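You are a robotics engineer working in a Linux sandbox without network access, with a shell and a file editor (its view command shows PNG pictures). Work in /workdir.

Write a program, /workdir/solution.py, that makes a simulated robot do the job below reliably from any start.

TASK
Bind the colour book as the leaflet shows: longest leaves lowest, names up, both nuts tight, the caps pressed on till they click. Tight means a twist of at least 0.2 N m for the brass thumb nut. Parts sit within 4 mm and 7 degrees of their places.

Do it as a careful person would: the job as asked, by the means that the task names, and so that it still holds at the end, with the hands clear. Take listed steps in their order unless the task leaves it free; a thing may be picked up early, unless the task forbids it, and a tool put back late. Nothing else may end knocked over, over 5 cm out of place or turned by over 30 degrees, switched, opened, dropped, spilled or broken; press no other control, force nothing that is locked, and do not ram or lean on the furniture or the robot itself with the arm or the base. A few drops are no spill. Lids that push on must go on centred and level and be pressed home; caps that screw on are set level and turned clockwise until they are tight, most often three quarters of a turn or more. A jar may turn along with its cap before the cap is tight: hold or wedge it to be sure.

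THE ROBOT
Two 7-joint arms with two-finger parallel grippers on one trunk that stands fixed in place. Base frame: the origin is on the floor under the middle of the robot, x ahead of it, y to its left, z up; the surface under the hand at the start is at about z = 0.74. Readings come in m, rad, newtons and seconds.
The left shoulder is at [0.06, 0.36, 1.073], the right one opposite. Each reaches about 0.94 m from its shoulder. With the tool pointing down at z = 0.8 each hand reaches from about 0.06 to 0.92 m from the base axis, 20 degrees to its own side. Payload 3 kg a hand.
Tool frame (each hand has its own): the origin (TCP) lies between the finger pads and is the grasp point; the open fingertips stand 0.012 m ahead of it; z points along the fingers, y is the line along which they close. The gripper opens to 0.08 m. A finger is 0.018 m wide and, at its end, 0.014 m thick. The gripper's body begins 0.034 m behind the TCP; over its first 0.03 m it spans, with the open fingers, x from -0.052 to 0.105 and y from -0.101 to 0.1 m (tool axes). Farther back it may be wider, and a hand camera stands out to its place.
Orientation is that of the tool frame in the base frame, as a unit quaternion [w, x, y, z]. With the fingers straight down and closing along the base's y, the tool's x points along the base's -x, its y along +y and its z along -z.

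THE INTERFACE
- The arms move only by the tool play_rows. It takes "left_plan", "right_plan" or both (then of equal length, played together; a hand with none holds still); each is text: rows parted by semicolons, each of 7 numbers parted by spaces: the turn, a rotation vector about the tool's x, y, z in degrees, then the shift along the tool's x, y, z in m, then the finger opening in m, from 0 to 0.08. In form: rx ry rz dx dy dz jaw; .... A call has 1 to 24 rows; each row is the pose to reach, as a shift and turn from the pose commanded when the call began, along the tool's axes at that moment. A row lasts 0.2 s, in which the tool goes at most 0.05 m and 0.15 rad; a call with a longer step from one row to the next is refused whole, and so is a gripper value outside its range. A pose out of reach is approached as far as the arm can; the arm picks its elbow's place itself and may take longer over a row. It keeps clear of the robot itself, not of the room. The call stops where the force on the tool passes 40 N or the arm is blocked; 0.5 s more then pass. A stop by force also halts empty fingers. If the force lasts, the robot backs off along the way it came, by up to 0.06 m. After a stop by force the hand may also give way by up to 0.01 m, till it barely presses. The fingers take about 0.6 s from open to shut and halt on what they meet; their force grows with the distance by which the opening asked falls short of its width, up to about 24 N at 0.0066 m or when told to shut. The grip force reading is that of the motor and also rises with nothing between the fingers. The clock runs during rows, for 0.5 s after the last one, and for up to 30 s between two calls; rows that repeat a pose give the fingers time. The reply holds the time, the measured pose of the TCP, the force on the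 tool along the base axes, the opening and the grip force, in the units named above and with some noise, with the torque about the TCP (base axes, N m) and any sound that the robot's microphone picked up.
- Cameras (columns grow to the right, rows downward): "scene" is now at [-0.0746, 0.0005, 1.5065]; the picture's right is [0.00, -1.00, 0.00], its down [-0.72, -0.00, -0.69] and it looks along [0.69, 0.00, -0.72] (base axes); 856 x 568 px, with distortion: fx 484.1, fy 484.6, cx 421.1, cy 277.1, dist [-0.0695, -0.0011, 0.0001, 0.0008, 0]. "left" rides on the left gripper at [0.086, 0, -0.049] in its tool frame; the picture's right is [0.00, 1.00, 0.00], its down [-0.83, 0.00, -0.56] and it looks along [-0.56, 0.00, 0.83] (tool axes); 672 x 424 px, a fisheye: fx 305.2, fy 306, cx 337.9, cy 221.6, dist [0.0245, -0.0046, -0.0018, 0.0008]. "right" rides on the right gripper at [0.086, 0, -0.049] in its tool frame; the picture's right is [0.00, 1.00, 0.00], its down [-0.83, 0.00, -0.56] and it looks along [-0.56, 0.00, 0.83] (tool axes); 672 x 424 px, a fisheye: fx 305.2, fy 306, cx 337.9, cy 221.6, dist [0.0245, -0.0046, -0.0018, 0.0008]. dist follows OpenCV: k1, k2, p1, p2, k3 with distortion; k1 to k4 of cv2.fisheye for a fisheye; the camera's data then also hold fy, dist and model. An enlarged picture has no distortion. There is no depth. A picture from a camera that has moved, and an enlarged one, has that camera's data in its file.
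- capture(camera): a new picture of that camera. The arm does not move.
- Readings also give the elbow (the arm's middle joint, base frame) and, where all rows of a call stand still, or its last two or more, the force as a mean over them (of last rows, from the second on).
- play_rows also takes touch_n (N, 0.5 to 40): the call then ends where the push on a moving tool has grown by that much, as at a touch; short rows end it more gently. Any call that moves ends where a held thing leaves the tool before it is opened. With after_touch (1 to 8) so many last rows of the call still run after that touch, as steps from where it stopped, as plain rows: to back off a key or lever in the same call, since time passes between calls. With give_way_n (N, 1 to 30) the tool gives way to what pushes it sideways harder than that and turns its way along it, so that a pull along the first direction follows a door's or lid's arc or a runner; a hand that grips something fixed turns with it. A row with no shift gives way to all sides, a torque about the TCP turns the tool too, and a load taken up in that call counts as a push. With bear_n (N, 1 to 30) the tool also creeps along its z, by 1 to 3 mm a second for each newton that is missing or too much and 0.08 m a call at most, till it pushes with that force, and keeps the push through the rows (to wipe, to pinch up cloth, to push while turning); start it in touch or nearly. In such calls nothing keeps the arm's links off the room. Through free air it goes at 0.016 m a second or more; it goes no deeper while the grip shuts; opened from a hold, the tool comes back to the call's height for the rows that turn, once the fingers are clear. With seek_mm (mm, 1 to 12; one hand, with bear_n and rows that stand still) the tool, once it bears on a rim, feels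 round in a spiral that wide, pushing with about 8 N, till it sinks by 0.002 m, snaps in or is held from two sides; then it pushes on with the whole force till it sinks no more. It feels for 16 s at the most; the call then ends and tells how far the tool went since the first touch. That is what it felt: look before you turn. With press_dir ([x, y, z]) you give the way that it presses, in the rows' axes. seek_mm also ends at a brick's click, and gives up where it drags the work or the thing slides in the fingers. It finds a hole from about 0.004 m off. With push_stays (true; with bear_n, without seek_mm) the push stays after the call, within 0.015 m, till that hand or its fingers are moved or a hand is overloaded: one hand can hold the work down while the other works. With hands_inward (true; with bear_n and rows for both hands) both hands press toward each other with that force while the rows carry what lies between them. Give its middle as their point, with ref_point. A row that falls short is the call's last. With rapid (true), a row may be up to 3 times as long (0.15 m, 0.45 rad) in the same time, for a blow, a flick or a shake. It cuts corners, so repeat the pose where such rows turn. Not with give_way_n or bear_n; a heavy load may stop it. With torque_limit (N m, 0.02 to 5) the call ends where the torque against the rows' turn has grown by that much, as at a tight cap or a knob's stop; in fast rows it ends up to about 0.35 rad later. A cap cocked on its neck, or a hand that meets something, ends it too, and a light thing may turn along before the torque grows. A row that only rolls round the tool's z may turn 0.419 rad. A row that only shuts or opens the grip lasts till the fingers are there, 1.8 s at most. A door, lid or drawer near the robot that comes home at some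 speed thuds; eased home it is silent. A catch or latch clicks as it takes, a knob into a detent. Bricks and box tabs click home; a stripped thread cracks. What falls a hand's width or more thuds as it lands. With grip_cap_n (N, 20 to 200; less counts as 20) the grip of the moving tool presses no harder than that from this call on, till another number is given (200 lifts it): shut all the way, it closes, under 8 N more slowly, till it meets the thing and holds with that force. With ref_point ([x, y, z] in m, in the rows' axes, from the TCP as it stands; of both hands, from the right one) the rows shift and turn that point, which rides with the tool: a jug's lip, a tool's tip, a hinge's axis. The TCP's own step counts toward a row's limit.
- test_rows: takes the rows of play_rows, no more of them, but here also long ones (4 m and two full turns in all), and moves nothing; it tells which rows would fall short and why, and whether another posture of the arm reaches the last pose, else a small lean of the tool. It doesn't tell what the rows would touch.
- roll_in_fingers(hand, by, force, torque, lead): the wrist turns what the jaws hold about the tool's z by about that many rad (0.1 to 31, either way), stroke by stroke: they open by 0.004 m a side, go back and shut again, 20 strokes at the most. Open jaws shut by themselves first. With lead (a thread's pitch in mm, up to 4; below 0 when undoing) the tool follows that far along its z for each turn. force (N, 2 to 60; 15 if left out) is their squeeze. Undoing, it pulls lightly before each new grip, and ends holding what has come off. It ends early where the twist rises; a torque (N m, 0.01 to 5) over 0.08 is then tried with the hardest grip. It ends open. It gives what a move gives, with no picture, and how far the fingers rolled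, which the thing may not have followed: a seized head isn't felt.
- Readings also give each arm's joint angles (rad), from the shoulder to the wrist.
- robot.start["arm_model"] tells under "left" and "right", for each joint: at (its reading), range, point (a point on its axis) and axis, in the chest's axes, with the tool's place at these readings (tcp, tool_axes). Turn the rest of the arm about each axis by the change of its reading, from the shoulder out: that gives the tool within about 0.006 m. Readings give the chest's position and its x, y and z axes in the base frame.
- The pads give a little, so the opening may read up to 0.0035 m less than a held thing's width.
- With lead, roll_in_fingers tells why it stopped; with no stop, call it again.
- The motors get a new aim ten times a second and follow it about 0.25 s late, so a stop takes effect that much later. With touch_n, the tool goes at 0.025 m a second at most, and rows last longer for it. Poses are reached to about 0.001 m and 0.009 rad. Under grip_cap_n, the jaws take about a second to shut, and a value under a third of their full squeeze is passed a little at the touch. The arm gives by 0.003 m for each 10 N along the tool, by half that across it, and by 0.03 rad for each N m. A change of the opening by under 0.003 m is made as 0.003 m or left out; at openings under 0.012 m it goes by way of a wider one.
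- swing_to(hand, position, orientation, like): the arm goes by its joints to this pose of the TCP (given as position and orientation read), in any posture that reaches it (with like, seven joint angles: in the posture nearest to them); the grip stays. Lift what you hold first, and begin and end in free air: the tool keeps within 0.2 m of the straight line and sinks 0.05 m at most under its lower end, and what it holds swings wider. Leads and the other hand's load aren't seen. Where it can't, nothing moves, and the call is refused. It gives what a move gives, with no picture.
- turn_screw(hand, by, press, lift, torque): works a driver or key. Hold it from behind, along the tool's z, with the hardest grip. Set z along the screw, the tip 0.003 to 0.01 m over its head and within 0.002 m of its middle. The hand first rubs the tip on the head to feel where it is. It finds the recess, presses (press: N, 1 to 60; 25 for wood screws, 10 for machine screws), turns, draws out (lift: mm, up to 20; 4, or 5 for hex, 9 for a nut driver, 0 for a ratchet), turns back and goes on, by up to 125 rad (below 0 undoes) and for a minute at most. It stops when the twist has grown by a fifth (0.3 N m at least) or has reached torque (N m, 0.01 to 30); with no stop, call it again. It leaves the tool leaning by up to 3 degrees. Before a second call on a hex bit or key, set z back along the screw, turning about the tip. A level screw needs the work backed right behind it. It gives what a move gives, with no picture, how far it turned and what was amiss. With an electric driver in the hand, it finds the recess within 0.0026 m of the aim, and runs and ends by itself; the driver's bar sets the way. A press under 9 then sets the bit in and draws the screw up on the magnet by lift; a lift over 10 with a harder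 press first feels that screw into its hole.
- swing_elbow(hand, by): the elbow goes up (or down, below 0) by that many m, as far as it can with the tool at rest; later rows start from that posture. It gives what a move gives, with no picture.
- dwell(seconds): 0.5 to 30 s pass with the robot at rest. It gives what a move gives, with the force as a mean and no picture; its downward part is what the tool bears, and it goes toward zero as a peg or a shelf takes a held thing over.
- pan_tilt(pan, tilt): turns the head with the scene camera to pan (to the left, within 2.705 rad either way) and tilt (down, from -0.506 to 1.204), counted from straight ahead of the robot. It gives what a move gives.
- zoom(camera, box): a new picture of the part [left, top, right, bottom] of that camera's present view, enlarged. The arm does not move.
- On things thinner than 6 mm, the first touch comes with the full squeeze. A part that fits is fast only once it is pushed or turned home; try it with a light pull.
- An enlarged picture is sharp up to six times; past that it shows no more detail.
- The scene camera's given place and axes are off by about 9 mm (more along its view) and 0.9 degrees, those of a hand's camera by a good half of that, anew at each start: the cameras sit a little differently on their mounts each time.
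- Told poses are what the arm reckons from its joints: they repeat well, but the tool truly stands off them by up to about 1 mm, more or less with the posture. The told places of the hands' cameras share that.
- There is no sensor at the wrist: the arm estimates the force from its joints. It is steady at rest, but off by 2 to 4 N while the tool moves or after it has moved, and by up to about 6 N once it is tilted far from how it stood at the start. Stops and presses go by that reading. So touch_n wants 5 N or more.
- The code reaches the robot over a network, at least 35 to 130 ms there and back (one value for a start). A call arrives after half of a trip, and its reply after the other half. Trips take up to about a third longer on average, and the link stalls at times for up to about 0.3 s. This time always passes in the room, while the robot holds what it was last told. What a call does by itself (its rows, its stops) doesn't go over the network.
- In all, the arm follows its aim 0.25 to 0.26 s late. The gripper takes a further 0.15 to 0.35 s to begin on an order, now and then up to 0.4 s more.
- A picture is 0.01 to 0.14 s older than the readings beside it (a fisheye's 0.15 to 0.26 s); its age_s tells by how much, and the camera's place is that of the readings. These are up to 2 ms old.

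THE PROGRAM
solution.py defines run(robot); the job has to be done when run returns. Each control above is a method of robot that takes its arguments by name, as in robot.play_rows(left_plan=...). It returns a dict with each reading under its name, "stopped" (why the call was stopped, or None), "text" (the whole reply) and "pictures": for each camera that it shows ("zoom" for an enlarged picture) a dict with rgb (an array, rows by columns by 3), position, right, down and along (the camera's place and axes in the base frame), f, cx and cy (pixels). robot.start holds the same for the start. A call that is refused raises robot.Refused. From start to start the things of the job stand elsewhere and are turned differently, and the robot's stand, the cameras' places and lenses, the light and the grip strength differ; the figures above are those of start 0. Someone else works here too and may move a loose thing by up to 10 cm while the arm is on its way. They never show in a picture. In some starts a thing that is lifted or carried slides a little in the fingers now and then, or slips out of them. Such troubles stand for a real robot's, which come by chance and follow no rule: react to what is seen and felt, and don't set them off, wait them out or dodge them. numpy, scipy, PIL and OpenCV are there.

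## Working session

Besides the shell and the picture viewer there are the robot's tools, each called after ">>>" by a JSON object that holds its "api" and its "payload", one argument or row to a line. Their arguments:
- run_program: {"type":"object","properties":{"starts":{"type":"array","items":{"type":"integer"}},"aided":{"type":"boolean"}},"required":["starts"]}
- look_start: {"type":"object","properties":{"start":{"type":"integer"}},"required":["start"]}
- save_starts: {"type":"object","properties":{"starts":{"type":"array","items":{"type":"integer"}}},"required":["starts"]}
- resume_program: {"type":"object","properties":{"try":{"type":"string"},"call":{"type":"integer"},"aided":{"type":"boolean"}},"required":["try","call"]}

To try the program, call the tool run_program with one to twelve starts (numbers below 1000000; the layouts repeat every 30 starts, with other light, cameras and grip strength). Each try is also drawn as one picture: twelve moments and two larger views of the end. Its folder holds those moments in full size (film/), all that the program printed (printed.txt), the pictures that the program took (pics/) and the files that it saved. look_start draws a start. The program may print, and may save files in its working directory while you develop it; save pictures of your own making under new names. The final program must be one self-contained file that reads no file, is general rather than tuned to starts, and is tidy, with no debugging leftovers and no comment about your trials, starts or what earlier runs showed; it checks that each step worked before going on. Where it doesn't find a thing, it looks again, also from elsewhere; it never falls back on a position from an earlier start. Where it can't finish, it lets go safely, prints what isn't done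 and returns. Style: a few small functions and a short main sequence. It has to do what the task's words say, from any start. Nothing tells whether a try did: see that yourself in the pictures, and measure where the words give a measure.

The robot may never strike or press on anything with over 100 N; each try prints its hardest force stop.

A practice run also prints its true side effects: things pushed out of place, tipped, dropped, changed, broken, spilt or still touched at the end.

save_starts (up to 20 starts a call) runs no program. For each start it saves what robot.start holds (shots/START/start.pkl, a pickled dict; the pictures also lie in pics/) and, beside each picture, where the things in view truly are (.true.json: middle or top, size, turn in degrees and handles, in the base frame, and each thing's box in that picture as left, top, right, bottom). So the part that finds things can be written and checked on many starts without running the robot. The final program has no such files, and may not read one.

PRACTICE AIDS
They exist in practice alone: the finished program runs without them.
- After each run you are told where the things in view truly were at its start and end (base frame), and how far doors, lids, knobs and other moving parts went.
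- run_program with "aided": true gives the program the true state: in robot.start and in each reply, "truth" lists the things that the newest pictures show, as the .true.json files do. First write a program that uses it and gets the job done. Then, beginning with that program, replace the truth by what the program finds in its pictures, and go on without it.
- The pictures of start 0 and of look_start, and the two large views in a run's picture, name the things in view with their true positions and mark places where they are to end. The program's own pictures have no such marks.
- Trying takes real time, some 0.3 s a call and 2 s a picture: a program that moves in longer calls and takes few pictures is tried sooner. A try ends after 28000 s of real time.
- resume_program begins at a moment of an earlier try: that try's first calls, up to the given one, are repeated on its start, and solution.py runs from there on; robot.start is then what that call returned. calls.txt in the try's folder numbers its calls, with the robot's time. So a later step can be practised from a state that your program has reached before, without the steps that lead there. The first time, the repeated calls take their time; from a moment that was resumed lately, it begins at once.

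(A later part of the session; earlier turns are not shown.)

```bash
cd /workdir; cat src/e_stack.py src/f_small.py
```

```text
# ---------------------------------------------------------------- stacking the leaves and the bar

PAD_DEPTH = 0.003
CLEAR = THREAD_TIP + 0.008


def rest_points(plates):
    """Points along the two rests on which each leaf lay."""
    return np.vstack([carry(leaf.rest, [x, y, -LEAF_THICK]) for leaf in plates if not leaf.is_bar
                      for x in (LEAF_HEAD - FIRST_REST - 0.0035, LEAF_HEAD - leaf.length + 0.012)
                      for y in np.linspace(-0.015, 0.015, 5)])


@dataclass
class Grip:
    """Where the pads' lowest corner takes a plate (in its frame), and the hand's yaw from the plate's, and lean.

    The tip is how far the plate's far edge is raised at its seat, which lets the arm reach farther."""
    point: np.ndarray
    turn: float
    lean: float
    tip: float = 0.0

    def on(self, T, arm):
        attitude = arm.pose_of(T @ Pose(np.zeros(3), self.turn, self.lean).matrix)
        yaw = wrap(attitude.yaw, arm.bearing(T[:3, 3]) + 140 * arm.outward)
        return pose_putting(pad_corner(self.lean), carry(T, self.point), yaw, attitude.lean, attitude.roll)

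    def at(self, seat):
        return seat @ frame([-BAR_THICK / 2 * np.radians(self.tip), 0, 0], pitch=-self.tip)


def grips_for(plate, arm):
    """Ways to hold a plate by its long sides, the handiest first."""
    depth = -plate.thick - PAD_DEPTH
    if plate.is_bar:
        return [Grip(np.array([0, 0, depth]), -90 * arm.outward, lean, tip) for tip in (0, 2, 4) for lean in (25, 33, 42)]
    handy = min(plate.length / 2 - LEAF_HEAD, 0.045) + 0.005
    return [Grip(np.array([-back, 0, depth]), 0.0, lean) for lean in (25, 33, 40)
            for back in np.arange(handy, plate.length - LEAF_HEAD - 0.003, 0.006)]


def choose_grip(bench, plate, seat):
    """The first arm and grip that are in reach and clear of the posts, both where the plate lies and at its seat."""
    def room(way):
        arm, grip = way
        poses = [grip.on(T, arm) for T in (plate.T, arm.board @ grip.at(seat))]
        gaps = [clearance(pose, plate.gape, post_lines(arm.board)) - 0.009 for pose in poses]
        return min(0, *gaps, *(LONGEST_STRETCH - arm.stretch(pose) for pose in poses))
    way = max(((arm, grip) for arm in bench.nearest(plate.middle) for grip in grips_for(plate, arm)), key=room)  #DBG
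    log('grip', way[0].side, way[1].point, way[1].lean, way[1].tip, round(room(way), 4))  #DBG
    return max(((arm, grip) for arm in bench.nearest(plate.middle) for grip in grips_for(plate, arm)), key=room)


def head_of(plate):
    """Points that frame a plate's holes."""
    corners = plate.corners * [1, 1.2, 1] + np.outer([1, 1, 0, 0], [0.006, 0, 0])
    corners[:, 0] = np.maximum(corners[:, 0], -0.035)
    return carry(plate.T, corners)


def take_plate(arm, plate, grip):
    """Come down on a plate from just above and shut the fingers; gives its frame in the tool's."""
    pose = grip.on(plate.T, arm)
    arm.reach(pose.shifted(0.014 * UP), within=0.002)
    arm.go(pose, touch_n=10)
    if arm.off(pose) > 0.007 or not arm.grip(0.8 * plate.width, plate.width + 0.0025):
        raise Trouble(f"{plate.name} is not to be gripped")
    held = np.linalg.inv(arm.T) @ plate.T
    held[1, 3] -= carry(held, grip.point)[1]
    return held


def hover(arm, plate, grip):
    arm.take_turn()
    arm.travel(grip.on(plate.T, arm).shifted(0.025 * UP), jaw=plate.gape, height=CLEAR + 0.016)


def pick_plate(arm, plate, grip):
    """Look at a plate once more and take it."""
    hover(arm, plate, grip)
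    seen = fit_plate(arm.look(head_of(plate)), plate, LYING, (0.004, 0.002, 0.001))
    if seen is None:
        raise Trouble(f"{plate.name} is no longer where it was")
    log('pick', plate.length, seen.T[:3, 3], heading(seen.T[:, 0]))  #DBG
    return take_plate(arm, seen, grip)


def release(arm):
    arm.fingers(arm.width + 0.007)
    arm.reach(arm.asked.at_height(CLEAR + 0.016))


def pose_for(arm, held, place):
    """The pose that brings a held plate's frame onto another."""
    return arm.pose_of(place @ np.linalg.inv(held))


def seen_in_hand(arm, view, plate, held):
    guess = Plate(plate.length, arm.T @ held)
    seen = fit_plate(view, guess, HELD, (0.005, 0.003, 0.0015, 0.001), doubt=0.15)
    log('   in hand', seen and step_between(guess.T, seen.T) * [57, 57, 57, 1e3, 1e3, 1e3], guess.shares)  #DBG
    return seen and np.linalg.inv(arm.T) @ seen.T


def short_of(board, plate, seat, back=0.028):
    """A plate's frame just before and over the tips of its posts."""
    return board @ frame([-back, 0, CLEAR + plate.thick - BOARD - seat[2, 3]]) @ seat


def carry_low(arm, plate, held, seat):
    """Carry a plate low along its row, across the front of the tray and up its stack; so it lies open if it slips.

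    A hand that leans far cannot come as near to the robot, and crosses higher up the stacks."""
    lane = np.array([-0.175, 0, 0.022 + plate.thick]) + max(arm.asked.lean - 28, 0) * np.array([0.004, 0, 0.0008])
    row = carry(np.linalg.inv(arm.board), (arm.T @ held)[:3, 3])[1]
    places = [arm.board @ frame(lane - plate.corners.mean(0) + [0, y, 0]) for y in (row, seat[1, 3])]
    poses = [pose_for(arm, held, place) for place in (*places, short_of(arm.board, plate, seat))]
    arm.skim([arm.asked.at_height(poses[0].position[2]), *poses], post_lines(arm.board), 0.007)


def line_up(arm, plate, held, seat):
    """Hold a plate just short of its posts and measure both in one picture; gives its frame in the tool's."""
    posts = POSTS[np.abs(POSTS[:, 1] - seat[1, 3]) < (0.05 if plate.is_bar else 0.02)]
    for back in (0.028, 0.036, 0.044):
        short = short_of(arm.board, plate, seat, back)
        arm.travel(pose_for(arm, held, short), height=pose_for(arm, held, short).position[2])
        view = arm.look(np.vstack([head_of(Plate(plate.length, short)), carry(arm.board, posts + [0.01, 0, 0])]))
        seen, board = seen_in_hand(arm, view, plate, held), fit_board(view, arm.board, posts)
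        if seen is not None and board is not None:
            arm.note_board(board)
            return seen
    raise Trouble(f"{plate.name} and its posts are not to be made out")


def thread_on(arm, plate, held, seat):
    """Bring a held plate's holes over their posts, slide it down them and let it go just over its seat."""
    for _ in range(3):
        held = line_up(arm, plate, held, seat)
        down = pose_for(arm, held, arm.board @ seat)
        tips = down.shifted((PLAIN_TIP - BOARD - seat[2, 3] + plate.thick) * UP)
        arm.reach(tips.shifted(0.006 * UP), within=0.0015)
        arm.go(tips.shifted(-0.003 * UP), speed=0.1, touch_n=15)
        now = seen_in_hand(arm, arm.look(head_of(Plate(plate.length, arm.T @ held))), plate, held)
        if not arm.stopped and now is not None and np.linalg.norm(step_between(held, now)[3:]) < 0.002:
            arm.go(down.shifted((PAD_DEPTH + 0.002) * UP), speed=0.2, touch_n=15)
            return release(arm)
        held = held if now is None else now
        arm.reach(tips.shifted(0.012 * UP))
    raise Trouble(f"{plate.name} does not go over its posts")


def is_seated(arm, plate, seat):
    """Whether the hand's camera sees a plate lie flat on its seat."""
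    guess = Plate(plate.length, arm.board @ seat)
    seen = fit_plate(arm.look(head_of(guess)), guess, HELD, doubt=0.15)
    log('   seated', seen and step_between(guess.T, seen.T) * [57, 57, 57, 1e3, 1e3, 1e3], guess.shares)  #DBG
    return seen is not None and abs(step_between(guess.T, seen.T)[5]) < 0.55 * plate.thick


def stray_grips(plate):
    """Grips all along a plate, with the hand either way round."""
    ends = np.linspace(0.004, plate.length - 0.012, 10) - plate.length / 2
    for (turn, lean), along in itertools.product(((0, 0), (0, 12), (0, 25), (0, 40), (180, 0), (180, -22)), ends):
        point = plate.corners.mean(0) + along * plate.lengthwise - (plate.thick + PAD_DEPTH) * UP
        awkwardness = 0.007 * abs(along) + 0.00003 * abs(lean) + 0.001 * bool(turn)
        yield awkwardness, Grip(point, turn + heading(plate.lengthwise), lean)


def bring_home(bench, plate):
    """Take a stray plate wherever the fingers have most room beside it, and lay it on its rest again."""
    ground = patch(frame([*plate.middle[:2], MAT - 0.0015]), [-0.16, -0.14], [0.16, 0.14], 0.004)
    obstacles = np.vstack([ground, post_lines(bench.board), patch(bench.board, *BOARD_OUTLINE),
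                           rest_points(bench.plates), *(other.top for other in bench.others(plate))])
    ways = []
    for arm, stray in itertools.product(bench.arms, (plate.levelled(0.0), plate.levelled(0.14))):
        for cost, grip in stray_grips(plate):
            poses = [grip.on(T, arm) for T in (stray.T, plate.rest)]
            if all(arm.stretch(pose) < LONGEST_STRETCH and arm.can_turn_to(pose) for pose in poses):
                short = [intrusion(pose, plate.width - 0.002, plate.gape, obstacles) for pose in poses]
                grip.point += min(short[0] + 0.002, PAD_DEPTH + 0.0012) * UP
                cost += 0.003 * sum(np.linalg.norm(poses[0].position - place) < 0.02 for place in bench.fumbled)
                ways.append((cost + max(short), arm, stray, grip))
    if not ways:
        raise Trouble(f"{plate.name} lies out of reach")
    _, arm, stray, grip = min(ways, key=lambda way: way[0])
    log('home', arm.side, round(_, 4), grip.point, grip.turn, grip.lean, round(grip.on(stray.T, arm).roll))  #DBG
    bench.fumbled.append(grip.on(stray.T, arm).position)
    hover(arm, stray, grip)
    down = pose_for(arm, take_plate(arm, stray, grip), plate.rest)
    arm.travel(down.shifted(0.014 * UP), height=CLEAR + 0.03)
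    arm.go(down.shifted(0.0015 * UP), speed=0.2, touch_n=10)
    release(arm)


def turn_over(bench, leaf):
    """Take a leaf by its far end, hang its head behind its first rest and lever it over that, so that it turns in the pads."""
    arm, grip = bench.nearest(leaf.middle)[0], Grip(np.array([LEAF_HEAD - leaf.length + 0.007, 0, -0.011]), 0.0, 33)
    hover(arm, leaf, grip)
    pivot, poses = carry(take_plate(arm, leaf, grip), grip.point + [0.004, 0, 0.0085]), []
    for slope in np.linspace(109, 7, 18):
        sin, cos = np.sin(np.radians(slope)), np.cos(np.radians(slope))
        lever = leaf.length - 0.011 - min(0.006 / sin, FIRST_REST)
        place = [LEAF_HEAD - FIRST_REST - lever * cos + 0.0025 * sin, 0, lever * sin + 0.0025 * cos - LEAF_THICK]
        poses.append(pose_putting(pivot, carry(leaf.rest, place), heading(leaf.rest[:, 0]) + 180 * arm.outward,
                                  -19 - 19 * slope / 109))
    start = poses[0].shifted(0.007 * leaf.rest[:3, 0])
    arm.travel(start.shifted(0.012 * UP), within=0.002, height=CLEAR + leaf.length + 0.01)
    arm.go(start, speed=0.2, touch_n=10)
    arm.play([(pose, 0.0) for pose in poses])
    release(arm)


def recover(bench, plate, seat):
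    """Find a plate that went astray and get it back on its rest, name up, unless it turns out to be on its seat."""
    arm, near = bench.nearest((bench.board @ seat)[:3, 3])[0], bench.mishap
    with suppress(Trouble):
        locate_board(arm)
    if is_seated(arm, plate, seat):
        plate.seat = seat
        return
    for _ in range(4):
        seen = seek_plate(bench, plate, near)
        plate.T, near = seen.T, carry(plate.rest, plate.corners.mean(0))
        if plate.lies_at(bench.board @ seat, 0.005) and seen.name_up:
            plate.seat = seat
            return
        if not plate.lies_at(plate.rest, 0.006):
            bring_home(bench, plate)
        elif not seen.name_up:
            turn_over(bench, plate)
        else:
            return
    raise Trouble(f"{plate.name} does not get back on its rest")


def lay_plate(bench, plate, seat):
    """Take a plate to its seat, which is given in the board's frame."""
    log('PLATE', plate.name, seat[:3, 3], bench.mishap)  #DBG
    if bench.mishap is not None:
        recover(bench, plate, seat)
    if plate.seat is None:
        arm, grip = choose_grip(bench, plate, seat)
        held = pick_plate(arm, plate, grip)
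        carry_low(arm, plate, held, grip.at(seat))
        thread_on(arm, plate, held, grip.at(seat))
        if not is_seated(arm, plate, seat):
            raise Trouble(f"{plate.name} is not seen on its seat")
        plate.seat = seat


# ---------------------------------------------------------------- finding the nuts and caps

def brassiness(colours):
    orange, yellow = colours[..., 0] - colours[..., 1], colours[..., 1] - colours[..., 2]
    glare = np.maximum(colours[..., 0] - np.log(212), 0)
    return cv2.GaussianBlur(np.minimum(yellow - orange, yellow + 3 * orange - 0.3) + 3 * glare, (0, 0), 0.8)


def darkness(colours):
    return cv2.GaussianBlur(-colours.max(-1), (0, 0), 0.8)


@dataclass(frozen=True)
class Kind:
    """A round part. Its rims are (radius, height over the grip's middle, way their face looks); the first two
    bound the wall that is gripped. Its middle lies at one point of the tool to mount it, at another to turn it."""
    name: str
    rims: tuple
    likeness: object
    mount_point: tuple
    turn_point: tuple

    @property
    def radius(self):
        return self.rims[0][0]

    def depth(self, axes):
        """How far the part reaches below its middle when its axis points this way."""
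        axes = np.asarray(axes).T
        return np.max([radius * np.hypot(axes[0], axes[1]) - height * axes[2] for radius, height, _ in self.rims], 0)


NUT = Kind("nut", ((0.0127, 0.005, 1), (0.0127, -0.005, -1), (0.0075, -0.010, -1), (0.0036, 0.005, 1), (0.0036, -0.010, -1)),
           brassiness, (-0.004, 0, 0.008), (0, 0, 0.008))
CAP = Kind("cap", ((0.0071, 0.0045, 1), (0.0071, -0.0075, -1), (0.004, 0.0075, 1), (0.0033, -0.0075, -1)),
           darkness, (-0.007, 0, 0.0118), (0, 0, 0.0095))


@dataclass(eq=False)
class Part:
    """A nut or cap, with its axis towards its top, and a picture of the ground round it."""
    kind: Kind
    middle: np.ndarray
    axis: np.ndarray
    ground: View = None

    @property
    def is_upright(self):
        return tilt_of(self.axis) < 15

    @property
    def hull(self):
        across = Rotation.align_vectors([self.axis], [UP])[0].apply(spokes(12))
        return np.vstack([self.middle + radius * across + height * self.axis for radius, height, _ in self.kind.rims])

    def moved(self, T):
        return Part(self.kind, carry(T, self.middle), T[:3, :3] @ self.axis)


class EdgeMap:
    """How clear an edge a picture has at each spot round a place, for each of eight directions."""
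    STEP, HALF = 0.00025, 128

    def __init__(self, view, place):
        self.eye, self.range = view.T[:3, 3], np.linalg.norm(place - view.T[:3, 3])
        self.facing = Rotation.align_vectors([place - self.eye], [UP])[0].as_matrix()
        ticks = np.arange(-self.HALF, self.HALF) * self.STEP
        points = place + np.stack(np.broadcast_arrays(ticks[:, None], ticks, 0.0), -1) @ self.facing.T
        du, dv = np.gradient(cv2.GaussianBlur(view.colours(points), (0, 0), 0.8), axis=(0, 1))
        slopes = np.array([np.linalg.norm(du * c + dv * s, axis=2) for c, s, _ in spokes(16)[:8]])
        self.sharp = np.tanh(np.maximum(slopes - 0.7 * np.roll(slopes, 4, 0), 0) / 0.06) * view.sees(points)
        self.soft = self.sharp

    def soften(self, blur):
        size = blur / self.STEP
        widened = ndimage.maximum_filter(self.sharp, (1, int(size) | 1, int(size) | 1))
        self.soft = ndimage.gaussian_filter(widened, (0, size / 2, size / 2))

    def cells(self, points):
        X = (points - self.eye) @ self.facing
        return X[..., :2] / X[..., 2:] * self.range / self.STEP + self.HALF

    def support(self, points, tangents):
        cells = self.cells(points)
        run = self.cells(points + 1e-4 * tangents) - cells
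        direction = np.round(np.arctan2(-run[..., 0], run[..., 1]) / np.pi * 8).astype(int) % 8
        cells = np.clip(np.round(cells).astype(int), 0, 2 * self.HALF - 1)
        return self.soft[direction, cells[..., 0], cells[..., 1]]


def contours(kind, middles, axes, eye):
    """For many poses of a part: points on its rims and flanks, their tangents, and whether the eye sees them."""
    sight = unit(eye - middles)
    facing, aside = (axes * sight).sum(1)[:, None], unit(np.cross(axes, sight))
    middles, axes, aside, ahead = (v[:, None] for v in (middles, axes, aside, np.cross(aside, axes)))
    pieces = []
    for k, (radius, height, face) in enumerate(kind.rims):
        c, s = spokes(int(8 + 1200 * radius)).T[:2, :, None]
        seen = (face * facing > 0.15) | ((s.T > 0.05) & (k < 2) & (face * facing > -0.9))
        pieces.append((middles + height * axes + radius * (c * aside + s * ahead), c * ahead - s * aside, seen))
    heights = np.linspace(kind.rims[0][1], kind.rims[1][1], 7)[1:-1, None]
    for side in (-kind.radius, kind.radius):
        pieces.append((middles + heights * axes + side * aside, axes + 0 * heights, np.abs(facing + 0 * heights.T) < 0.9))
    return [np.hstack(column) for column in zip(*pieces)]


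def fit_part(views, kind, middles, axes, fixed=np.zeros(3), sway=1.0):
    """Improve many guesses by chance steps, none along `fixed`; gives the best part and how well it matches."""
    maps, chance = [EdgeMap(view, middles.mean(0)) for view in views], np.random.default_rng(0)

    def match(middles, axes):
        shares = []
        for edges in maps:
            points, tangents, seen = contours(kind, middles, axes, edges.eye)
            shares.append((edges.support(points, tangents) * seen).sum(1) / (seen.sum(1) + 10))
        return np.mean(shares, axis=0)

    for blur, kept in ((1.5, 200), (1.1, 120), (0.8, 60), (0.6, 30), (0.4, 15), (0.3, 8), (0.3, 4)):
        for edges in maps:
            edges.soften(blur / 1000)
        best = np.argsort(-match(middles, axes))[:kept]
        shifts, turns = chance.normal(0, 0.0006 * blur, (2, len(best), max(20, 1200 // kept), 3))
        shifts[:, 0] = turns[:, 0] = 0
        middles = middles[best, None] + shifts - (shifts @ fixed)[..., None] * fixed
        axes = unit(axes[best, None] + sway * turns / kind.radius)
        scores = match(middles.reshape(-1, 3), axes.reshape(-1, 3)).reshape(len(best), -1)
        middles, axes = (v[np.arange(len(best)), scores.argmax(1)] for v in (middles, axes))
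    best = scores.max(1).argmax()
    log('fit_part', kind.name, middles[best], 'tilt %.0f to %.0f score %.2f' % (tilt_of(axes[best]), heading(axes[best]), scores.max()))  #DBG
    return Part(kind, middles[best], axes[best], views[0]), scores.max()


def seen_near(view, part, fixed=None, least=0.4, sway=1.0):
    """The part as one picture shows it close to where it is thought to be, or None.

    One picture leaves one direction open; unless another is given, that is the line of sight."""
    fixed = unit(part.middle - view.T[:3, 3] if fixed is None else fixed)
    shifts = np.random.default_rng(0).normal(0, 0.002, (600, 3))
    middles = part.middle + shifts - np.outer(shifts @ fixed, fixed)
    seen, score = fit_part([view], part.kind, middles, np.tile(part.axis, (600, 1)), fixed, sway)
    return seen if score > least else None


def book_heights(board, points):
    """How high the board and the stacked leaves stand over the tray at these points."""
    x, y, _ = np.moveaxis(carry(np.linalg.inv(board), points), -1, 0)
    (front, right), (back, left) = BOARD_OUTLINE
    leaves = sum(x > LEAF_HEAD - length for length in LENGTHS) * (np.abs(np.abs(y) - 1.5 * PITCH) < LEAF_WIDTH / 2)
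    return (BOARD - MAT + leaves * (x < LEAF_HEAD) * LEAF_THICK) * (front < x) * (x < back) * (right < y) * (y < left)


def book_points(board):
    """Points in the stacked book and its board, with room for the bar and what goes on the posts."""
    points = patch(board, *BOARD_OUTLINE, 0.007)
    x, y, _ = carry(np.linalg.inv(board), points).T
    heights = np.maximum(book_heights(board, points) + MAT - BOARD, 0.063 * (np.abs(x) < 0.016) * (np.abs(y) < 0.068))
    return np.vstack([points + np.outer(share * heights, UP) for share in (0.5, 1)])


def around(place, reach):
    return place + reach * np.vstack([np.eye(3), -np.eye(3)])


def examine(arm, kind, place):
    """Look at a place from above and from two sides; gives the part that rests there, or None."""
    views = []
    for turn, lean, distance in ((0, 30, 0.16), (120, -15, 0.18), (240, -15, 0.18)):
        pose = arm.within_reach(arm.looking_at(place, distance, arm.bearing(place) + turn * arm.outward, lean))
        near_book = clearance(pose, 0.04, book_points(arm.board)) < 0.02
        arm.travel(pose.shifted(0.025 * near_book * UP), jaw=0.04, height=0.845 + 0.025 * near_book)
        views.append(arm.look(around(place, 0.042)))
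    chance, count = np.random.default_rng(0), 9000
    axes = unit(chance.normal(size=(count, 3)))
    axes[::6], axes[1::12] = UP, -UP
    middles = place + chance.uniform(-0.009, 0.009, (count, 3))
    grounds = [TABLE, MAT] if place[2] < BOARD else MAT + book_heights(arm.board, place + kind.radius * axes)
    middles[:, 2] = chance.choice(grounds, count) + 0.001 + kind.depth(axes)
    part, score = fit_part(views, kind, middles, axes)
    return part if score > 0.47 else None


def blobs(view, kind, board):
    """Places where a spot of this kind's size and colour stands out, with how clearly it does."""
    points = view.from_above(MAT + 0.004, 0.2, 0.001)[0]
    points[..., 2] += book_heights(board, points)
    likeness = kind.likeness(view.colours(points))
    disc = cv2.getStructuringElement(cv2.MORPH_ELLIPSE, (9, 9))
    core = cv2.GaussianBlur(likeness, (0, 0), 4) if kind is NUT else cv2.erode(likeness, disc)
    offsets = np.round(spokes(12)[:, :2] * (kind.radius + 0.0075) * 1000).astype(int)
    strength = np.sort([core - np.roll(likeness, k, (0, 1)) for k in offsets], axis=0)[2] * view.sees(points)
    tops = (strength == ndimage.maximum_filter(strength, 15)) & (strength > 0.25)
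    return list(zip(points[tops], strength[tops]))


def likely_places(views, kind, board):
    """Where loose parts of a kind may lie, the likeliest first: a spot counts for more if two views agree on it."""
    found = sorted((blob for view in views for blob in blobs(view, kind, board)), key=lambda blob: -blob[1])
    ranked = []
    for place, _ in found:
        if all(np.linalg.norm(place - other) > 0.015 for _, other in ranked):
            alike = [(strength, other) for other, strength in found if np.linalg.norm(place - other) < 0.015]
            ranked.append((sum(strength for strength, _ in alike[:2]), np.mean([other for _, other in alike], axis=0)))
    ranked.sort(key=lambda item: -item[0])
    log('likely', kind.name, *['%.2f(%.3f,%.3f)' % (s, *p[:2]) for s, p in ranked[:7]])  #DBG
    return [place for score, place in ranked if score > 0.4 and place[0] < board[0, 3] + LEAFLET
            and np.linalg.norm((carry(board, POSTS) - place)[:, :2], axis=1).min() > 0.017]


def find_parts(bench, wanted):
    """Look over the table, one stretch after another, till as many loose parts are found as `wanted` lists."""
    found = []
    for arm, sides in ((bench.right, (0.25, 0.43)), (bench.right, (0.10, 0.34, 0.52)), (bench.left, (0.12, 0.32))):
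        arm.take_turn()
        views = []
        for k, side in enumerate(sides):
            for back in (0.17, -0.03)[::(-1) ** k]:
                place = arm.board[:3, 3] + [-back, side * arm.outward, MAT - BOARD]
                arm.travel(arm.within_reach(arm.looking_at(place, 0.23)), jaw=0.08)
                views.append(arm.look())
        for kind in (NUT, CAP):
            for place in likely_places(views, kind, arm.board)[:5]:
                known = [part.middle for part in found if part.kind is kind]
                if len(known) < wanted.count(kind) and all(np.linalg.norm(place - p) > 0.018 for p in known):
                    part = examine(arm, kind, place)
                    found += [part] if part and all(np.linalg.norm(part.middle - p) > 0.01 for p in known) else []
        if len(found) == len(wanted):
            break
    return found
```

```bash
cd /workdir; cat src/g_mount.py src/h_bench.py src/i_main.py; cat dev/m23.py; cat tools/build.sh tools/res.sh tools/ev.sh; cat dev/load.py
```

```text
# ---------------------------------------------------------------- bringing nuts and caps to their posts

NUT_GAPE = 0.035
MOUNTING_LEANS = (25, 33, 42)
TURNING_LEANS = (-25, -20, -15, -8, 0, 10, 20, 30, 36, 42, 47)


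def leaflet_points(board):
    y, z = np.meshgrid(np.arange(-0.32, 0.1, 0.02), np.arange(0, 0.2, 0.02))
    return board[:3, 3] + np.stack([LEAFLET + 0.55 * z, y, z + TABLE - BOARD], -1).reshape(-1, 3)


def hindrance(arm, pose, jaw, obstacles):
    """By how much a pose is out of reach, too low for the hand's cameras, or too near to things."""
    corners = np.array([(box[i, 0], 0, box[1, 2]) for box in hand_boxes(jaw)[:3] for i in (0, 1)])
    return max(0, arm.stretch(pose) - LONGEST_STRETCH, MAT + 0.003 - carry(pose.matrix, corners)[:, 2].min(),
               0.005 - clearance(pose, jaw, obstacles))


def ground_heights(part, points):
    """How high the ground is under points near a part: the tray's where the picture shows wood, else the table's."""
    colours = part.ground.colours(points[None] * [1, 1, 0] + MAT * UP)[0]
    wood = colours[:, 0] - colours[:, 2] > 0.35
    return np.maximum(np.where(wood, MAT, TABLE), part.middle[2] - part.kind.depth(part.axis) - 0.001)


def holds_on(arm, part):
    """Poses that take a part by its wall or its ends with the finger tips just over the ground."""
    kind, bearing = part.kind, arm.bearing(part.middle)
    soles = np.array([(x, side * (kind.radius + y), 0.013) for x in (-0.01, 0, 0.01)
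                      for side in (-1, 1) for y in (0.004, 0.012, 0.02)])
    ways = [(kind.turn_point, lean) for lean in TURNING_LEANS]
    ways += [(kind.mount_point, lean) for lean in MOUNTING_LEANS if part.is_upright]
    for (point, lean), turn in itertools.product(ways, range(0, 360, 15)):
        pose = pose_putting(point, part.middle, wrap(heading(part.axis) + turn, bearing + 140 * arm.outward), lean)
        if arm.can_turn_to(pose):
            tips = carry(pose.matrix, soles)
            yield pose.shifted(max(0, (ground_heights(part, tips) - tips[:, 2]).max() + 0.001) * UP), point


def righting_lean(held):
    """The lean at which a held part stands most nearly upright, and the tilt that it has then."""
    return min(((lean, tilt_of(Pose(np.zeros(3), 0, lean).matrix[:3, :3] @ held.axis)) for lean in TURNING_LEANS),
               key=lambda item: item[1])


def mounting_yaw(arm, point, post, lean):
    """The least yaw at which the arm gets a point of its tool over a post, or None."""
    tip = carry(arm.board, post) + 0.007 * UP
    for yaw in np.linspace(heading(arm.board[:, 0]), arm.bearing(tip), 4):
        if arm.stretch(pose_putting(point, tip, yaw, lean)) < LONGEST_STRETCH:
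            return yaw
    return None


@dataclass
class Hold:
    """A way to take a part, and the yaw at which it then goes on its post; None if it has to be set down first."""
    cost: float
    arm: Arm
    part: Part
    pose: Pose
    yaw: float


def choose_hold(bench, kind, post):
    """The best way to take one of the loose parts of a kind: straight to its post, or else to stand it up."""
    holds = []
    for arm, part in itertools.product(bench.arms, (part for part in bench.loose if part.kind is kind)):
        obstacles = bench.obstacles(but=part)
        for pose, point in holds_on(arm, part):
            held = part.moved(np.linalg.inv(pose.matrix))
            yaw = mounting_yaw(arm, point, post, pose.lean) if point == kind.mount_point else None
            skew = np.degrees(np.arcsin(abs(held.axis[1])))
            cost = 30 * (yaw is None) + righting_lean(held)[1] * (yaw is None) + 4 * min(skew, 90 - skew)
            cost += 20000 * hindrance(arm, pose, 2 * kind.radius + 0.014, obstacles)
            cost += 2000 * np.linalg.norm(held.middle - point) + 40000 * max(held.middle[2] - 0.0125, 0)
            cost += 0.05 * abs(pose.lean) + 0.02 * abs(pose.yaw - arm.bearing(part.middle) - 30 * arm.outward)
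            cost += 50 * sum(arm is hold.arm and abs(pose.yaw - hold.pose.yaw) < 20 and
                             np.linalg.norm(part.middle - hold.part.middle) < 0.005 for hold in bench.tried)
            holds.append(Hold(cost, arm, part, pose, yaw))
    if not holds:
        raise Trouble(f"no loose {kind.name} is to be seen")
    hold = min(holds, key=lambda hold: hold.cost)  #DBG
    log('hold', hold.arm.side, kind.name, hold.part.middle, round(hold.cost, 1), hold.pose.angles.round(), hold.yaw, carry(np.linalg.inv(hold.pose.matrix), hold.part.middle))  #DBG
    return min(holds, key=lambda hold: hold.cost)


def pick_part(hold):
    """Look once more, then take the part; gives it in the tool's frame."""
    arm, part, gape = hold.arm, hold.part, 2 * hold.part.kind.radius + 0.014
    arm.take_turn()
    arm.travel(hold.pose.shifted(0.03 * UP), jaw=gape)
    seen = seen_near(arm.look(around(part.middle, 0.026)), part, UP)
    if seen is None or np.linalg.norm(seen.middle - part.middle) > 0.005:
        raise Trouble(f"a {part.kind.name} is no longer where it was")
    pose = hold.pose.shifted(seen.middle - part.middle)
    arm.reach(pose.shifted(0.018 * UP), within=0.002)
    if not arm.go(pose, speed=0.25, touch_n=8) or not arm.grip(0.012, 2 * part.kind.radius + 0.004):
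        raise Trouble(f"a {part.kind.name} is not to be gripped")
    held = Part(part.kind, seen.middle, UP if part.is_upright else part.axis).moved(np.linalg.inv(arm.T))
    held.middle[1] = 0
    arm.reach(arm.asked.shifted(0.03 * UP))
    return held


def set_down(bench, arm, held):
    """Stand a held part on a free spot of the tray, as upright as the wrist allows; gives the spot."""
    spot, lean, obstacles = bench.free_spot(), righting_lean(held)[0], bench.obstacles()
    poses = []
    for turn in (90, 270, 60, 120, 240, 30, 150, 210):
        pose = pose_putting(held.middle, spot, arm.bearing(spot) + turn * arm.outward, lean)
        lowest = min(held.moved(pose.matrix).hull[:, 2].min(), carry(pose.matrix, pad_corner(lean))[2])
        poses.append(pose.shifted((MAT + 0.001 - lowest) * UP))
    pose = min(poses, key=lambda pose: hindrance(arm, pose, arm.width + 0.012, obstacles))
    log('set down', spot, pose.angles, hindrance(arm, pose, arm.width + 0.012, obstacles))  #DBG
    arm.travel(pose.shifted(0.012 * UP), within=0.002)
    arm.go(pose, speed=0.08, touch_n=7)
    arm.fingers(arm.width + 0.012)
    arm.reach(arm.asked.shifted(0.03 * UP))
    return spot


def slip_over(bench, arm, held, post, yaw):
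    """Measure a held part and its post in one picture, and let it go over the post's tip; tells whether it did."""
    kind, lean, posts = held.kind, arm.asked.lean, POSTS[POSTS[:, 1] * post[1] > 0]

    def over(offset):
        return pose_putting(held.middle, carry(arm.board, post + offset + kind.depth(UP) * UP), yaw, lean)

    aside = np.clip(carry(np.linalg.inv(arm.board), arm.pose.position)[1], -0.19, 0.19) - post[1]
    arm.skim([arm.asked, over([-0.03, aside, 0]).at_height(arm.asked.position[2])], bench.obstacles(), 0.009)
    arm.travel(over([-0.026, 0, 0.012]), height=over(0.022 * UP).position[2])
    guess = held.moved(arm.T)
    view = arm.look(np.vstack([around(guess.middle, 0.02), *(around(tip, 0.012) for tip in carry(arm.board, posts))]))
    seen, board = seen_near(view, guess, UP, least=0.3, sway=0), fit_board(view, arm.board, posts)
    log('   in hand', seen and (seen.middle - guess.middle) * 1e3)  #DBG
    if board is None:
        raise Trouble("the board is no longer where it was")
    arm.note_board(board)
    if seen is None or np.linalg.norm(seen.middle - guess.middle) > 0.003:
        return False
    held = seen.moved(np.linalg.inv(arm.T))
    for aside in (np.zeros(3), *0.0012 * spokes(6)[[0, 3, 1, 4, 2, 5]]):
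        arm.reach(over(aside + 0.004 * UP), within=0.001)
        arm.go(over(aside - 0.0035 * UP), speed=0.04, touch_n=7)
        log('   sunk', (over(0).position - arm.pose.position) * 1e3)  #DBG
        if arm.pose.position[2] < over(-0.0018 * UP).position[2]:
            arm.fingers(arm.width + 0.008)
            arm.reach(arm.asked.shifted(0.02 * UP))
            return True
        arm.go(over(aside + 0.004 * UP), speed=0.1)
    return False


def height_on_post(arm, kind, post):
    """How high over the bar a part of this kind stands on a post, or None if there is none."""
    tip = carry(arm.board, post)
    pose = pose_putting(kind.mount_point, tip + 0.025 * UP, heading(arm.board[:, 0]), 22.0)
    arm.travel(arm.within_reach(pose), jaw=NUT_GAPE, height=0.855)
    part = Part(kind, tip * [1, 1, 0] + (BAR_SEAT + 0.004 + kind.depth(UP)) * UP, UP)
    seen = seen_near(arm.look(around(part.middle, 0.03)), part, (tip - arm.eye) * [1, 1, 0], least=0.5, sway=0)
    log('   on post', seen and (seen.middle - part.middle + 0.004 * UP) * 1e3)  #DBG
    if seen is None or np.linalg.norm((seen.middle - tip)[:2]) > 0.003:
        return None
    return seen.middle[2] - kind.depth(UP) - BAR_SEAT


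def put_on_post(bench, kind, post):
    """Take a loose part of this kind to a post, by way of a free spot where it lies awkwardly."""
    log('MOUNT', kind.name, post, bench.mishap)  #DBG
    if bench.mishap is not None:
        arm, bench.loose = bench.nearest(carry(bench.board, post))[0], []
        locate_board(arm, POSTS[1:3] if kind is NUT else POSTS[::3])
        if height_on_post(arm, kind, post) is not None:
            return
    for _ in range(7):
        if not any(part.kind is kind for part in bench.loose):
            bench.loose = find_parts(bench, bench.wanted)
        hold = choose_hold(bench, kind, post)
        bench.loose.remove(hold.part)
        bench.tried.append(hold)
        held = pick_part(hold)
        if hold.yaw is not None and slip_over(bench, hold.arm, held, post, hold.yaw):
            if height_on_post(hold.arm, kind, post) is None:
                break
            return
        part = examine(hold.arm, kind, set_down(bench, hold.arm, held) + 0.008 * UP)
        bench.loose += [part] if part else []
    raise Trouble(f"a {kind.name} does not go on its post")


# ---------------------------------------------------------------- tightening and pressing home

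HOLDING = 28.0


def touch_board(arm, post):
    """Set shut fingers on the board's margin across from a post, leaning away from it."""
    spot = carry(arm.board, [-0.118, 0.083 * arm.outward, 0])
    pose = pose_putting(pad_corner(-15), spot, heading(spot - carry(arm.board, post)), -15)
    arm.take_turn()
    arm.travel(pose.shifted(0.018 * UP), jaw=0.0, within=0.0015)
    if arm.go(pose.shifted(-0.01 * UP), speed=0.1, touch_n=6):
        raise Trouble("the board is not under the holding hand")
    log('touched', (arm.pose.position - pose.position) * 1e3)  #DBG


def bear_down(arm, slack):
    """Press the board to the tray with no push sideways, which would drag it."""
    inward = unit((arm.shoulder - arm.pose.position) * [1, 1, 0])
    for _ in range(4):
        missing = HOLDING * UP - arm.force
        if np.linalg.norm(missing) < slack:
            return
        arm.go(arm.asked.shifted((0.4 * missing[2] * inward - missing) / 2200), speed=0.1)
    if arm.force[2] < HOLDING / 2:
        raise Trouble("the board is not under the holding hand")


def strokes_for(arm, post):
    """Ways to turn a nut clockwise, as poses 8 degrees apart, the best first: in reach and off the next post.

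    They span one or two of the nut's eight lobes, so that each new grip finds it as the last one did."""
    plain_posts = post_lines(arm.board, POSTS[1:3])

    def pose_at(turn, lean):
        pose = pose_putting(NUT.turn_point, carry(arm.board, post), heading(arm.board[:, 0]) + turn * arm.outward, lean)
        return pose.shifted((BAR_SEAT + 0.004 - carry(pose.matrix, pad_corner(lean))[2]) * UP)

    ways = [(96, 138, 0), *itertools.product([48], range(138, 163, 4), (0, -10, -20, -25, -30, -35, -40, -45))]
    ranked = []
    for span, most, lean in ways:
        poses = [pose_at(turn, lean) for turn in range(most - span, most + 1, 8)][::-arm.outward]
        amiss = max(max(0, arm.stretch(pose) - LONGEST_STRETCH, 0.0048 - clearance(pose, NUT_GAPE, plain_posts))
                    for pose in poses)
        ranked.append((60000 * amiss + most - lean - span, poses))
    return [poses for _, poses in sorted(ranked, key=lambda way: way[0])]


def turn_nut(arm, stroke):
    """Swing back, grip the nut and turn it bit by bit. Gives how far off the hand's axis it was along the pads,
    which shows in how the hand is pulled aside; or None if it is so tight that the pads ride up its lobes."""
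    back = [pose for pose in stroke[::-1] if pose.yaw > arm.asked.yaw + 1]
    arm.play([(pose, NUT_GAPE) for pose in [arm.asked] + back])
    arm.recheck(0.4)
    arm.play([(stroke[0], NUT_GAPE), (stroke[0], 0.0)])
    least, pulled = arm.width, arm.pose.position - stroke[0].position
    log('X', 0, arm.width, arm.moment[2], ((arm.pose.position - arm.asked.position) * 1e3).round(1), arm.partner.force, arm.partner.pose.position)  #DBG
    for k in range(1, len(stroke), 2):
        arm.play([(pose, 0.0) for pose in stroke[k:k + 2]])
        least = min(least, arm.width)
        log('X', k * 8 + 8, arm.width, arm.moment[2], ((arm.pose.position - arm.asked.position) * 1e3).round(1), arm.partner.force, arm.partner.pose.position)  #DBG
        if arm.stopped or arm.width < 2 * NUT.radius - 0.004:
            raise Trouble("a nut does not turn as it should")
        if arm.width > least + 0.0006:
            return None
    chord = direction(stroke[0].yaw) - direction(stroke[-1].yaw)
    return (arm.pose.position - stroke[-1].position - pulled) @ chord / (chord @ chord)


def screw_down(arm, post):
    """Turn a nut stroke by stroke till it is tight; gives the number of turns.

    A leaning right hand drags the book on the way that the nut is off its axis, so it aims a little past the nut."""
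    strokes = strokes_for(arm, post)
    arm.travel(strokes[0][3].shifted(0.03 * UP), jaw=NUT_GAPE)
    stroke = next((stroke for stroke in strokes[:8] if arm.can_reach(*stroke[3::-1], *stroke)), strokes[0])
    log('stroke', stroke[0].angles, stroke[-1].angles, len(stroke))  #DBG
    arm.reach(stroke[3].shifted(0.025 * UP), within=0.0015)
    if not arm.go(stroke[3], speed=0.2, touch_n=8):
        raise Trouble("the fingers do not get round a nut")
    shift, past = 0.0, 1.5 * (arm.side == "right" and stroke[0].lean < 0)
    for turns in np.arange(0, 9, (stroke[0].yaw - stroke[-1].yaw) / 360):
        bear_down(arm.partner, 7)
        offset = turn_nut(arm, [pose.shifted(shift * direction(stroke[0].yaw)) for pose in stroke])
        if offset is None:
            log('turns', turns)  #DBG
            return turns
        shift = np.clip((shift + past * (shift + offset)) / 2, -0.005, 0.008)
        log('X 99 0.0 0 [%.1f %.1f]' % (offset * 1e3, shift * 1e3))  #DBG
    raise Trouble("a nut turns on and on")


def tighten(bench, post):
    """Screw a nut down while the other hand holds the book; one that stops too soon is tried once more."""
    arm = bench.left if post[1] > 0 else bench.right
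    log('TIGHTEN', arm.side)  #DBG
    locate_board(arm, POSTS[1:3])
    touch_board(arm.partner, post)
    bear_down(arm.partner, 2.5)
    turns = screw_down(arm, post)
    arm.fingers(NUT_GAPE)
    arm.park()
    arm.partner.let_go()
    locate_board(arm, POSTS[1:3])
    height = height_on_post(arm, NUT, post)
    if height is None or height > 0.002 or (turns < 5.3 and bench.mishap is None):
        raise Trouble("a nut does not seem to be down on the bar")


def press_home(bench, post):
    """Push a cap down with shut finger tips till it clicks; it takes only while upright, so they stay over the post."""
    arm = bench.nearest(carry(bench.board, post))[0]
    log('PRESS', arm.side)  #DBG
    locate_board(arm, POSTS[::3])
    top = carry(arm.board, post + [0.0005, 0, 0.0065])
    poses = [pose_putting(pad_corner(lean), top, arm.bearing(top), lean) for lean in (15, 25, 33)]
    pose = min(poses, key=lambda pose: max(arm.stretch(pose), LONGEST_STRETCH - 0.005))
    arm.travel(pose.shifted(0.005 * UP), jaw=0.0, within=0.001)
    arm.sounds = ""
    arm.go(pose.shifted(-0.002 * UP), speed=0.1)
    start, inward = arm.pose.position, unit((arm.shoulder - top) * [1, 1, 0])
    for step in range(36):
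        if "snap" in arm.sounds or "click" in arm.sounds or arm.stopped or arm.pose.position[2] < start[2] - 0.005:
            break
        deeper = 0.0018 * (0.2 * inward - UP) * (arm.force[2] < 34)
        rocking = 0.001 * spokes(6)[step // 2 % 6] * (step > 20)
        arm.go(arm.asked.shifted(deeper + 0.6 * (start + rocking - arm.pose.position) * [1, 1, 0]), speed=0.1)
        log('X', step, ((arm.pose.position - start) * 1e3).round(1), arm.force, arm.sounds)  #DBG
    arm.go(pose.shifted(0.02 * UP), speed=0.3)
    if "snap" not in arm.sounds and "click" not in arm.sounds:
        raise Trouble("a cap does not click")


# ---------------------------------------------------------------- the job

class Bench:
    """The two arms and what is known of the loose things on the table."""

    def __init__(self, robot):
        self.left, self.right = self.arms = Arm(robot, "left"), Arm(robot, "right")
        self.left.partner, self.right.partner = self.right, self.left
        self.plates, self.loose, self.wanted = [], [], [NUT, NUT, CAP, CAP]
        self.mishap, self.fumbled, self.tried = None, [], []

    @property
    def board(self):
        return self.left.board

    def nearest(self, place):
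        return sorted(self.arms, key=lambda arm: np.linalg.norm(place - arm.shoulder))

    def others(self, plate):
        """All plates but this one, each where it is thought to be."""
        others = [other for other in self.plates if other is not plate]
        return [other if other.seat is None else Plate(other.length, self.board @ other.seat, seat=other.seat)
                for other in others]

    def obstacles(self, but=None):
        return np.vstack([book_points(self.board), leaflet_points(self.board), rest_points(self.plates),
                          *(part.hull for part in self.loose if part is not but)])

    def free_spot(self):
        """Between the rests of a long leaf, where both arms reach best."""
        spots = [carry(leaf.rest, [0.004 - leaf.length / 2, 0, 0]) * [1, 1, 0] + MAT * UP
                 for leaf in self.plates if leaf.length in LENGTHS[:3]]
        spots = [spot for spot in spots if all(np.linalg.norm(spot - part.middle) > 0.05 for part in self.loose)]
        return min(spots, key=lambda spot: np.linalg.norm(spot - self.left.shoulder) / 2
                   + np.linalg.norm(spot - self.right.shoulder))

    def stand_clear(self):
        for arm in sorted(self.arms, key=lambda arm: arm.width < 0.005):
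            try:
                arm.let_go()
            except Trouble as trouble:
                print(f"While the {arm.side} hand stands clear: {trouble}.")

    def persist(self, step, *arguments):
        """Do a step; after trouble, note where the hand was, let go and have the step look at things afresh."""
        self.mishap, self.fumbled = None, []
        for _ in range(6):
            try:
                return step(self, *arguments)
            except Trouble as trouble:
                print(f"Trouble: {trouble}.")
                log('TROUBLE', trouble)  #DBG
                self.mishap = min((arm.pose for arm in self.arms), key=lambda pose: pose.position[2]).at_height(BOARD).position
                self.stand_clear()
        raise Trouble("six attempts have failed")


def stack_leaves(bench):
    """The greener leaf of each length goes to the left, the redder to the right."""
    bench.persist(take_stock)
    bench.plates.sort(key=lambda plate: (plate.is_bar, -plate.length, plate.redness))
    for k, leaf in enumerate(bench.plates[:-1]):
        bench.persist(lay_plate, leaf, frame([0, (-1) ** k * 1.5 * PITCH, (k // 2 + 1) * LEAF_THICK]))


def lay_bar(bench):
    bench.persist(lay_plate, bench.plates[-1], frame([0, 0, BAR_SEAT - BOARD]))


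def screw_nuts_on(bench):
    for post in POSTS[[3, 0]]:
        bench.persist(put_on_post, NUT, post)
        bench.wanted.remove(NUT)
    for post in POSTS[[0, 3]]:
        bench.persist(tighten, post)


def press_caps_on(bench):
    for post in POSTS[[2, 1]]:
        bench.persist(put_on_post, CAP, post)
        bench.wanted.remove(CAP)
        bench.persist(press_home, post)


def run(robot):
    bench, stages = Bench(robot), [stack_leaves, lay_bar, screw_nuts_on, press_caps_on]
    try:
        while stages:
            stages[0](bench)
            stages.pop(0)
        print("The book is bound.")
    except Trouble as trouble:
        print(f"Not done, as {trouble}:", ", ".join(stage.__name__.replace("_", " ") for stage in stages))
    bench.stand_clear()


STATE = dict(wait=None, done=set())
_play, _pick_plate, _pick_part = Arm.play, pick_plate, pick_part

def arm_drop(key, choices):
    if key not in STATE['done'] and not STATE.get('off'):
        STATE['done'].add(key)
        STATE['wait'] = RNG.choice(choices)

def pick_plate(arm, plate, grip):
    held = _pick_plate(arm, plate, grip)
    arm_drop(id(plate), [1, 2, 2, 2, 2, 3, 3, 3, 4] if not plate.is_bar else [2])
    return held

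def pick_part(hold):
    held = _pick_part(hold)
    if hold.yaw is not None:
        arm_drop(len(STATE['bench'].wanted), [0, 1, 1, 2, 2])
    return held

def play(self, rows, **options):
    moving = np.linalg.norm((rows[-1][0].position - self.pose.position)) > 0.012
    if not self.held:
        STATE['wait'] = None
    if self.held and STATE['wait'] is not None and moving:
        STATE['wait'] -= 1
        if STATE['wait'] < 0:
            STATE['wait'] = None
            k = int(RNG.integers(0, max(1, len(rows) - 2)))
            self.held = 0.0
            _play(self, rows[:k] + [(pose, self.width + 0.008) for pose, _ in rows[k:k + 3]])
            log('DROP', k, len(rows), rows[k][0].position)
            STATE['dropped'] = True
            raise Trouble("dropped on purpose")
    _play(self, rows, **options)

def snap(bench):
    STATE['n'] = STATE.get('n', 0) + 1
    r = bench.left.robot.zoom(camera='scene', box=[250, 170, 640, 340])
    cv2.imwrite('drop%02d.jpg' % STATE['n'], r['pictures']['zoom']['rgb'][:, :, ::-1])
    log('DROPPIC', STATE['n'])

_stand_clear = Bench.stand_clear
def stand_clear(self):
    _stand_clear(self)
    if STATE.pop('dropped', None):
        snap(self)

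_sight = sight_plate
def sight_plate(bench, plate, *a):
    STATE[plate] = STATE.get(plate, 0) + 1
    if STATE[plate] > 24:
        raise KeyError('too many looks')
    return _sight(bench, plate, *a)

Arm.play, Bench.stand_clear = play, stand_clear
import builtins
def print(*a, **k):
    if k: builtins.print(*a, **k)

def flips(bench):
    bench.persist(take_stock)
    bench.plates.sort(key=lambda plate: (plate.is_bar, -plate.length, plate.redness))
    for leaf in [bench.plates[k] for k in (0, 7, 12, 3, 13)]:
        for _ in range(2):
            try:
                log('FLIP', leaf.name, leaf.rest[:3, 3])
                turn_over(bench, leaf)
            except Trouble as trouble:
                log('TROUBLE', trouble)
            bench.stand_clear()
            snap(bench)
            try:
                seen = seek_plate(bench, leaf, leaf.middle)
                leaf.T = seen.T
                log('FLIPPED', seen.name_up, leaf.lies_at(leaf.rest, 0.006), step_between(leaf.rest, leaf.T) * [57, 57, 57, 1e3, 1e3, 1e3])
                if not leaf.lies_at(leaf.rest, 0.006):
                    bring_home(bench, leaf)
                    leaf.T = seek_plate(bench, leaf, leaf.middle).T
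            except Trouble as trouble:
                log('TROUBLE', trouble)
                bench.stand_clear()
                break

def run(robot):
    global RNG
    x = robot.start['left_position'][0]
    RNG = np.random.default_rng(int(abs(x) * 1e4) + SEED)
    bench = STATE['bench'] = Bench(robot)
    try:
        if round(x, 2) in FLIPS:
            return flips(bench)
        stack_leaves(bench)
        lay_bar(bench)
        for kind, post in zip((NUT, NUT, CAP, CAP), POSTS[[3, 0, 2, 1]]):
            bench.persist(put_on_post, kind, post)
            bench.wanted.remove(kind)
    except (Trouble, KeyError) as trouble:
        log('FAILED', trouble)
    bench.stand_clear()

SEED, FLIPS = 2, ()
#!/bin/bash
# build.sh [extra main]  -> dev build ; build.sh final -> stripped
cd /workdir
if [ "$1" = final ]; then cat src/*.py | grep -v '#DBG' > solution.py; else cat src/*.py $1 > solution.py; fi
python3 -m py_compile solution.py
#!/bin/bash
# res.sh run main.py : dev build whose run() starts from a resumed moment; calibration is taken from that run's log
cd /workdir
python3 - "$1" > /tmp/state.py <<'P'
import sys,re,numpy as np
L=open(f'/workdir/runs/{sys.argv[1]}/log.txt',errors='replace').read()
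c=re.findall(r'calib \d+ \[(.*?)\] \[(.*?)\]',L)
fx=[list(np.radians(np.array(a.split(),float)))+list(np.array(b.split(),float)[:3]/1e3) for a,b in c]
b=re.findall(r'fit_board \[(.*?)\] (\S+)',L)[-1]
print('\n\nFIX =',[[float(v) for v in f] for f in fx]); print('BOARD0 =',[float(v) for v in b[0].split()],',',b[1])
lv={}
for l,p,h in re.findall(r'\n   (\d+) \[(.*?)\] (\S+) \S+',L):
    p=[float(v) for v in p.split()]
    if int(l)!=132: lv.setdefault((int(l),round(p[1]*50)),(int(l)/1000,p,float(h)))
print('LEAVES =',list(lv.values()))
print('''
class Resumed:
    def __init__(self, robot):
        self.r = robot
        self.start = dict(robot.capture(camera='left'))
        self.start['pictures'] = {**self.start['pictures'], **robot.capture(camera='right')['pictures']}
        self.start = {**robot.dwell(seconds=0.5), 'pictures': self.start['pictures']}
    def __getattr__(self, k): return getattr(self.r, k)

def resumed(robot):
    robot = Resumed(robot)
    bench = Bench(robot); left, right = bench.arms
    bench.plates = [Plate(l, frame(p, h), rest=frame(p, h)) for l, p, h in LEAVES]
    for arm, fix in zip((left, right), FIX):
        arm.fix, arm.board, arm.jaw = np.array(fix), frame(*BOARD0), round(arm.width, 3)
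    return bench
''')
P
cat src/*.py /tmp/state.py $2 > solution.py; python3 -m py_compile solution.py
#!/bin/bash
# ev.sh RUN [from-line-pattern]: events
grep -a -E "^(PLATE|TROUBLE|DROP |DROPPIC|FAILED|sought|home|MOUNT|hold |TIGHTEN|PRESS|turns|touched)" /workdir/runs/$1/log.txt | sed -E 's/np.float[0-9]+//g; s/array//g; s/ +/ /g; s/a leaf of //; s/\[ /[/g; s/ \]/]/g; s/([0-9]\.[0-9]{3})[0-9]+/\1/g; s/TROUBLE dropped on purpose//' | grep -v '^$' | cut -c1-130
import glob,os,json,sys
_src=''.join(open(f).read() for f in sorted(glob.glob('/workdir/src/*.py')))
_src=_src.replace("LOG = open('log.txt', 'a')","LOG = sys.stdout")
exec(compile(_src,'sol','exec'))
def pic(path):
    d=json.load(open(path.replace('.png','.json'))); d['rgb']=cv2.imread(path)[:,:,::-1].copy(); return d
import pickle
def shot(run,n):
    d=pickle.load(open('/workdir/runs/%s/shot%03d.pkl'%(run,n),'rb')); p=d['picture']; p['rgb']=cv2.imdecode(d['jpg'],1)
    return View(p,d['fix'],d['tool'],d['opening'])
def bgr(v): return v.picture['rgb'][:,:,::-1].copy()
def dots(im,v,pts,col=(0,0,255),s=1):
    for u in v.project(pts).reshape(-1,2)*s+(s-1)/2:
        if np.all(np.abs(u)<5000): cv2.circle(im,(int(round(u[0]*16)),int(round(u[1]*16))),16,col,-1,cv2.LINE_AA,4)
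    return im
def sheet(ims,cols,path,w=None):
    if w: ims=[cv2.resize(i,(w,int(i.shape[0]*w/i.shape[1])),interpolation=cv2.INTER_AREA) for i in ims]
    H=max(i.shape[0] for i in ims); W=max(i.shape[1] for i in ims)
    out=np.zeros((H*((len(ims)+cols-1)//cols),W*cols,3),np.uint8)
    for k,i in enumerate(ims): out[k//cols*H:k//cols*H+i.shape[0],k%cols*W:k%cols*W+i.shape[1]]=i
    cv2.imwrite(path,out)
```

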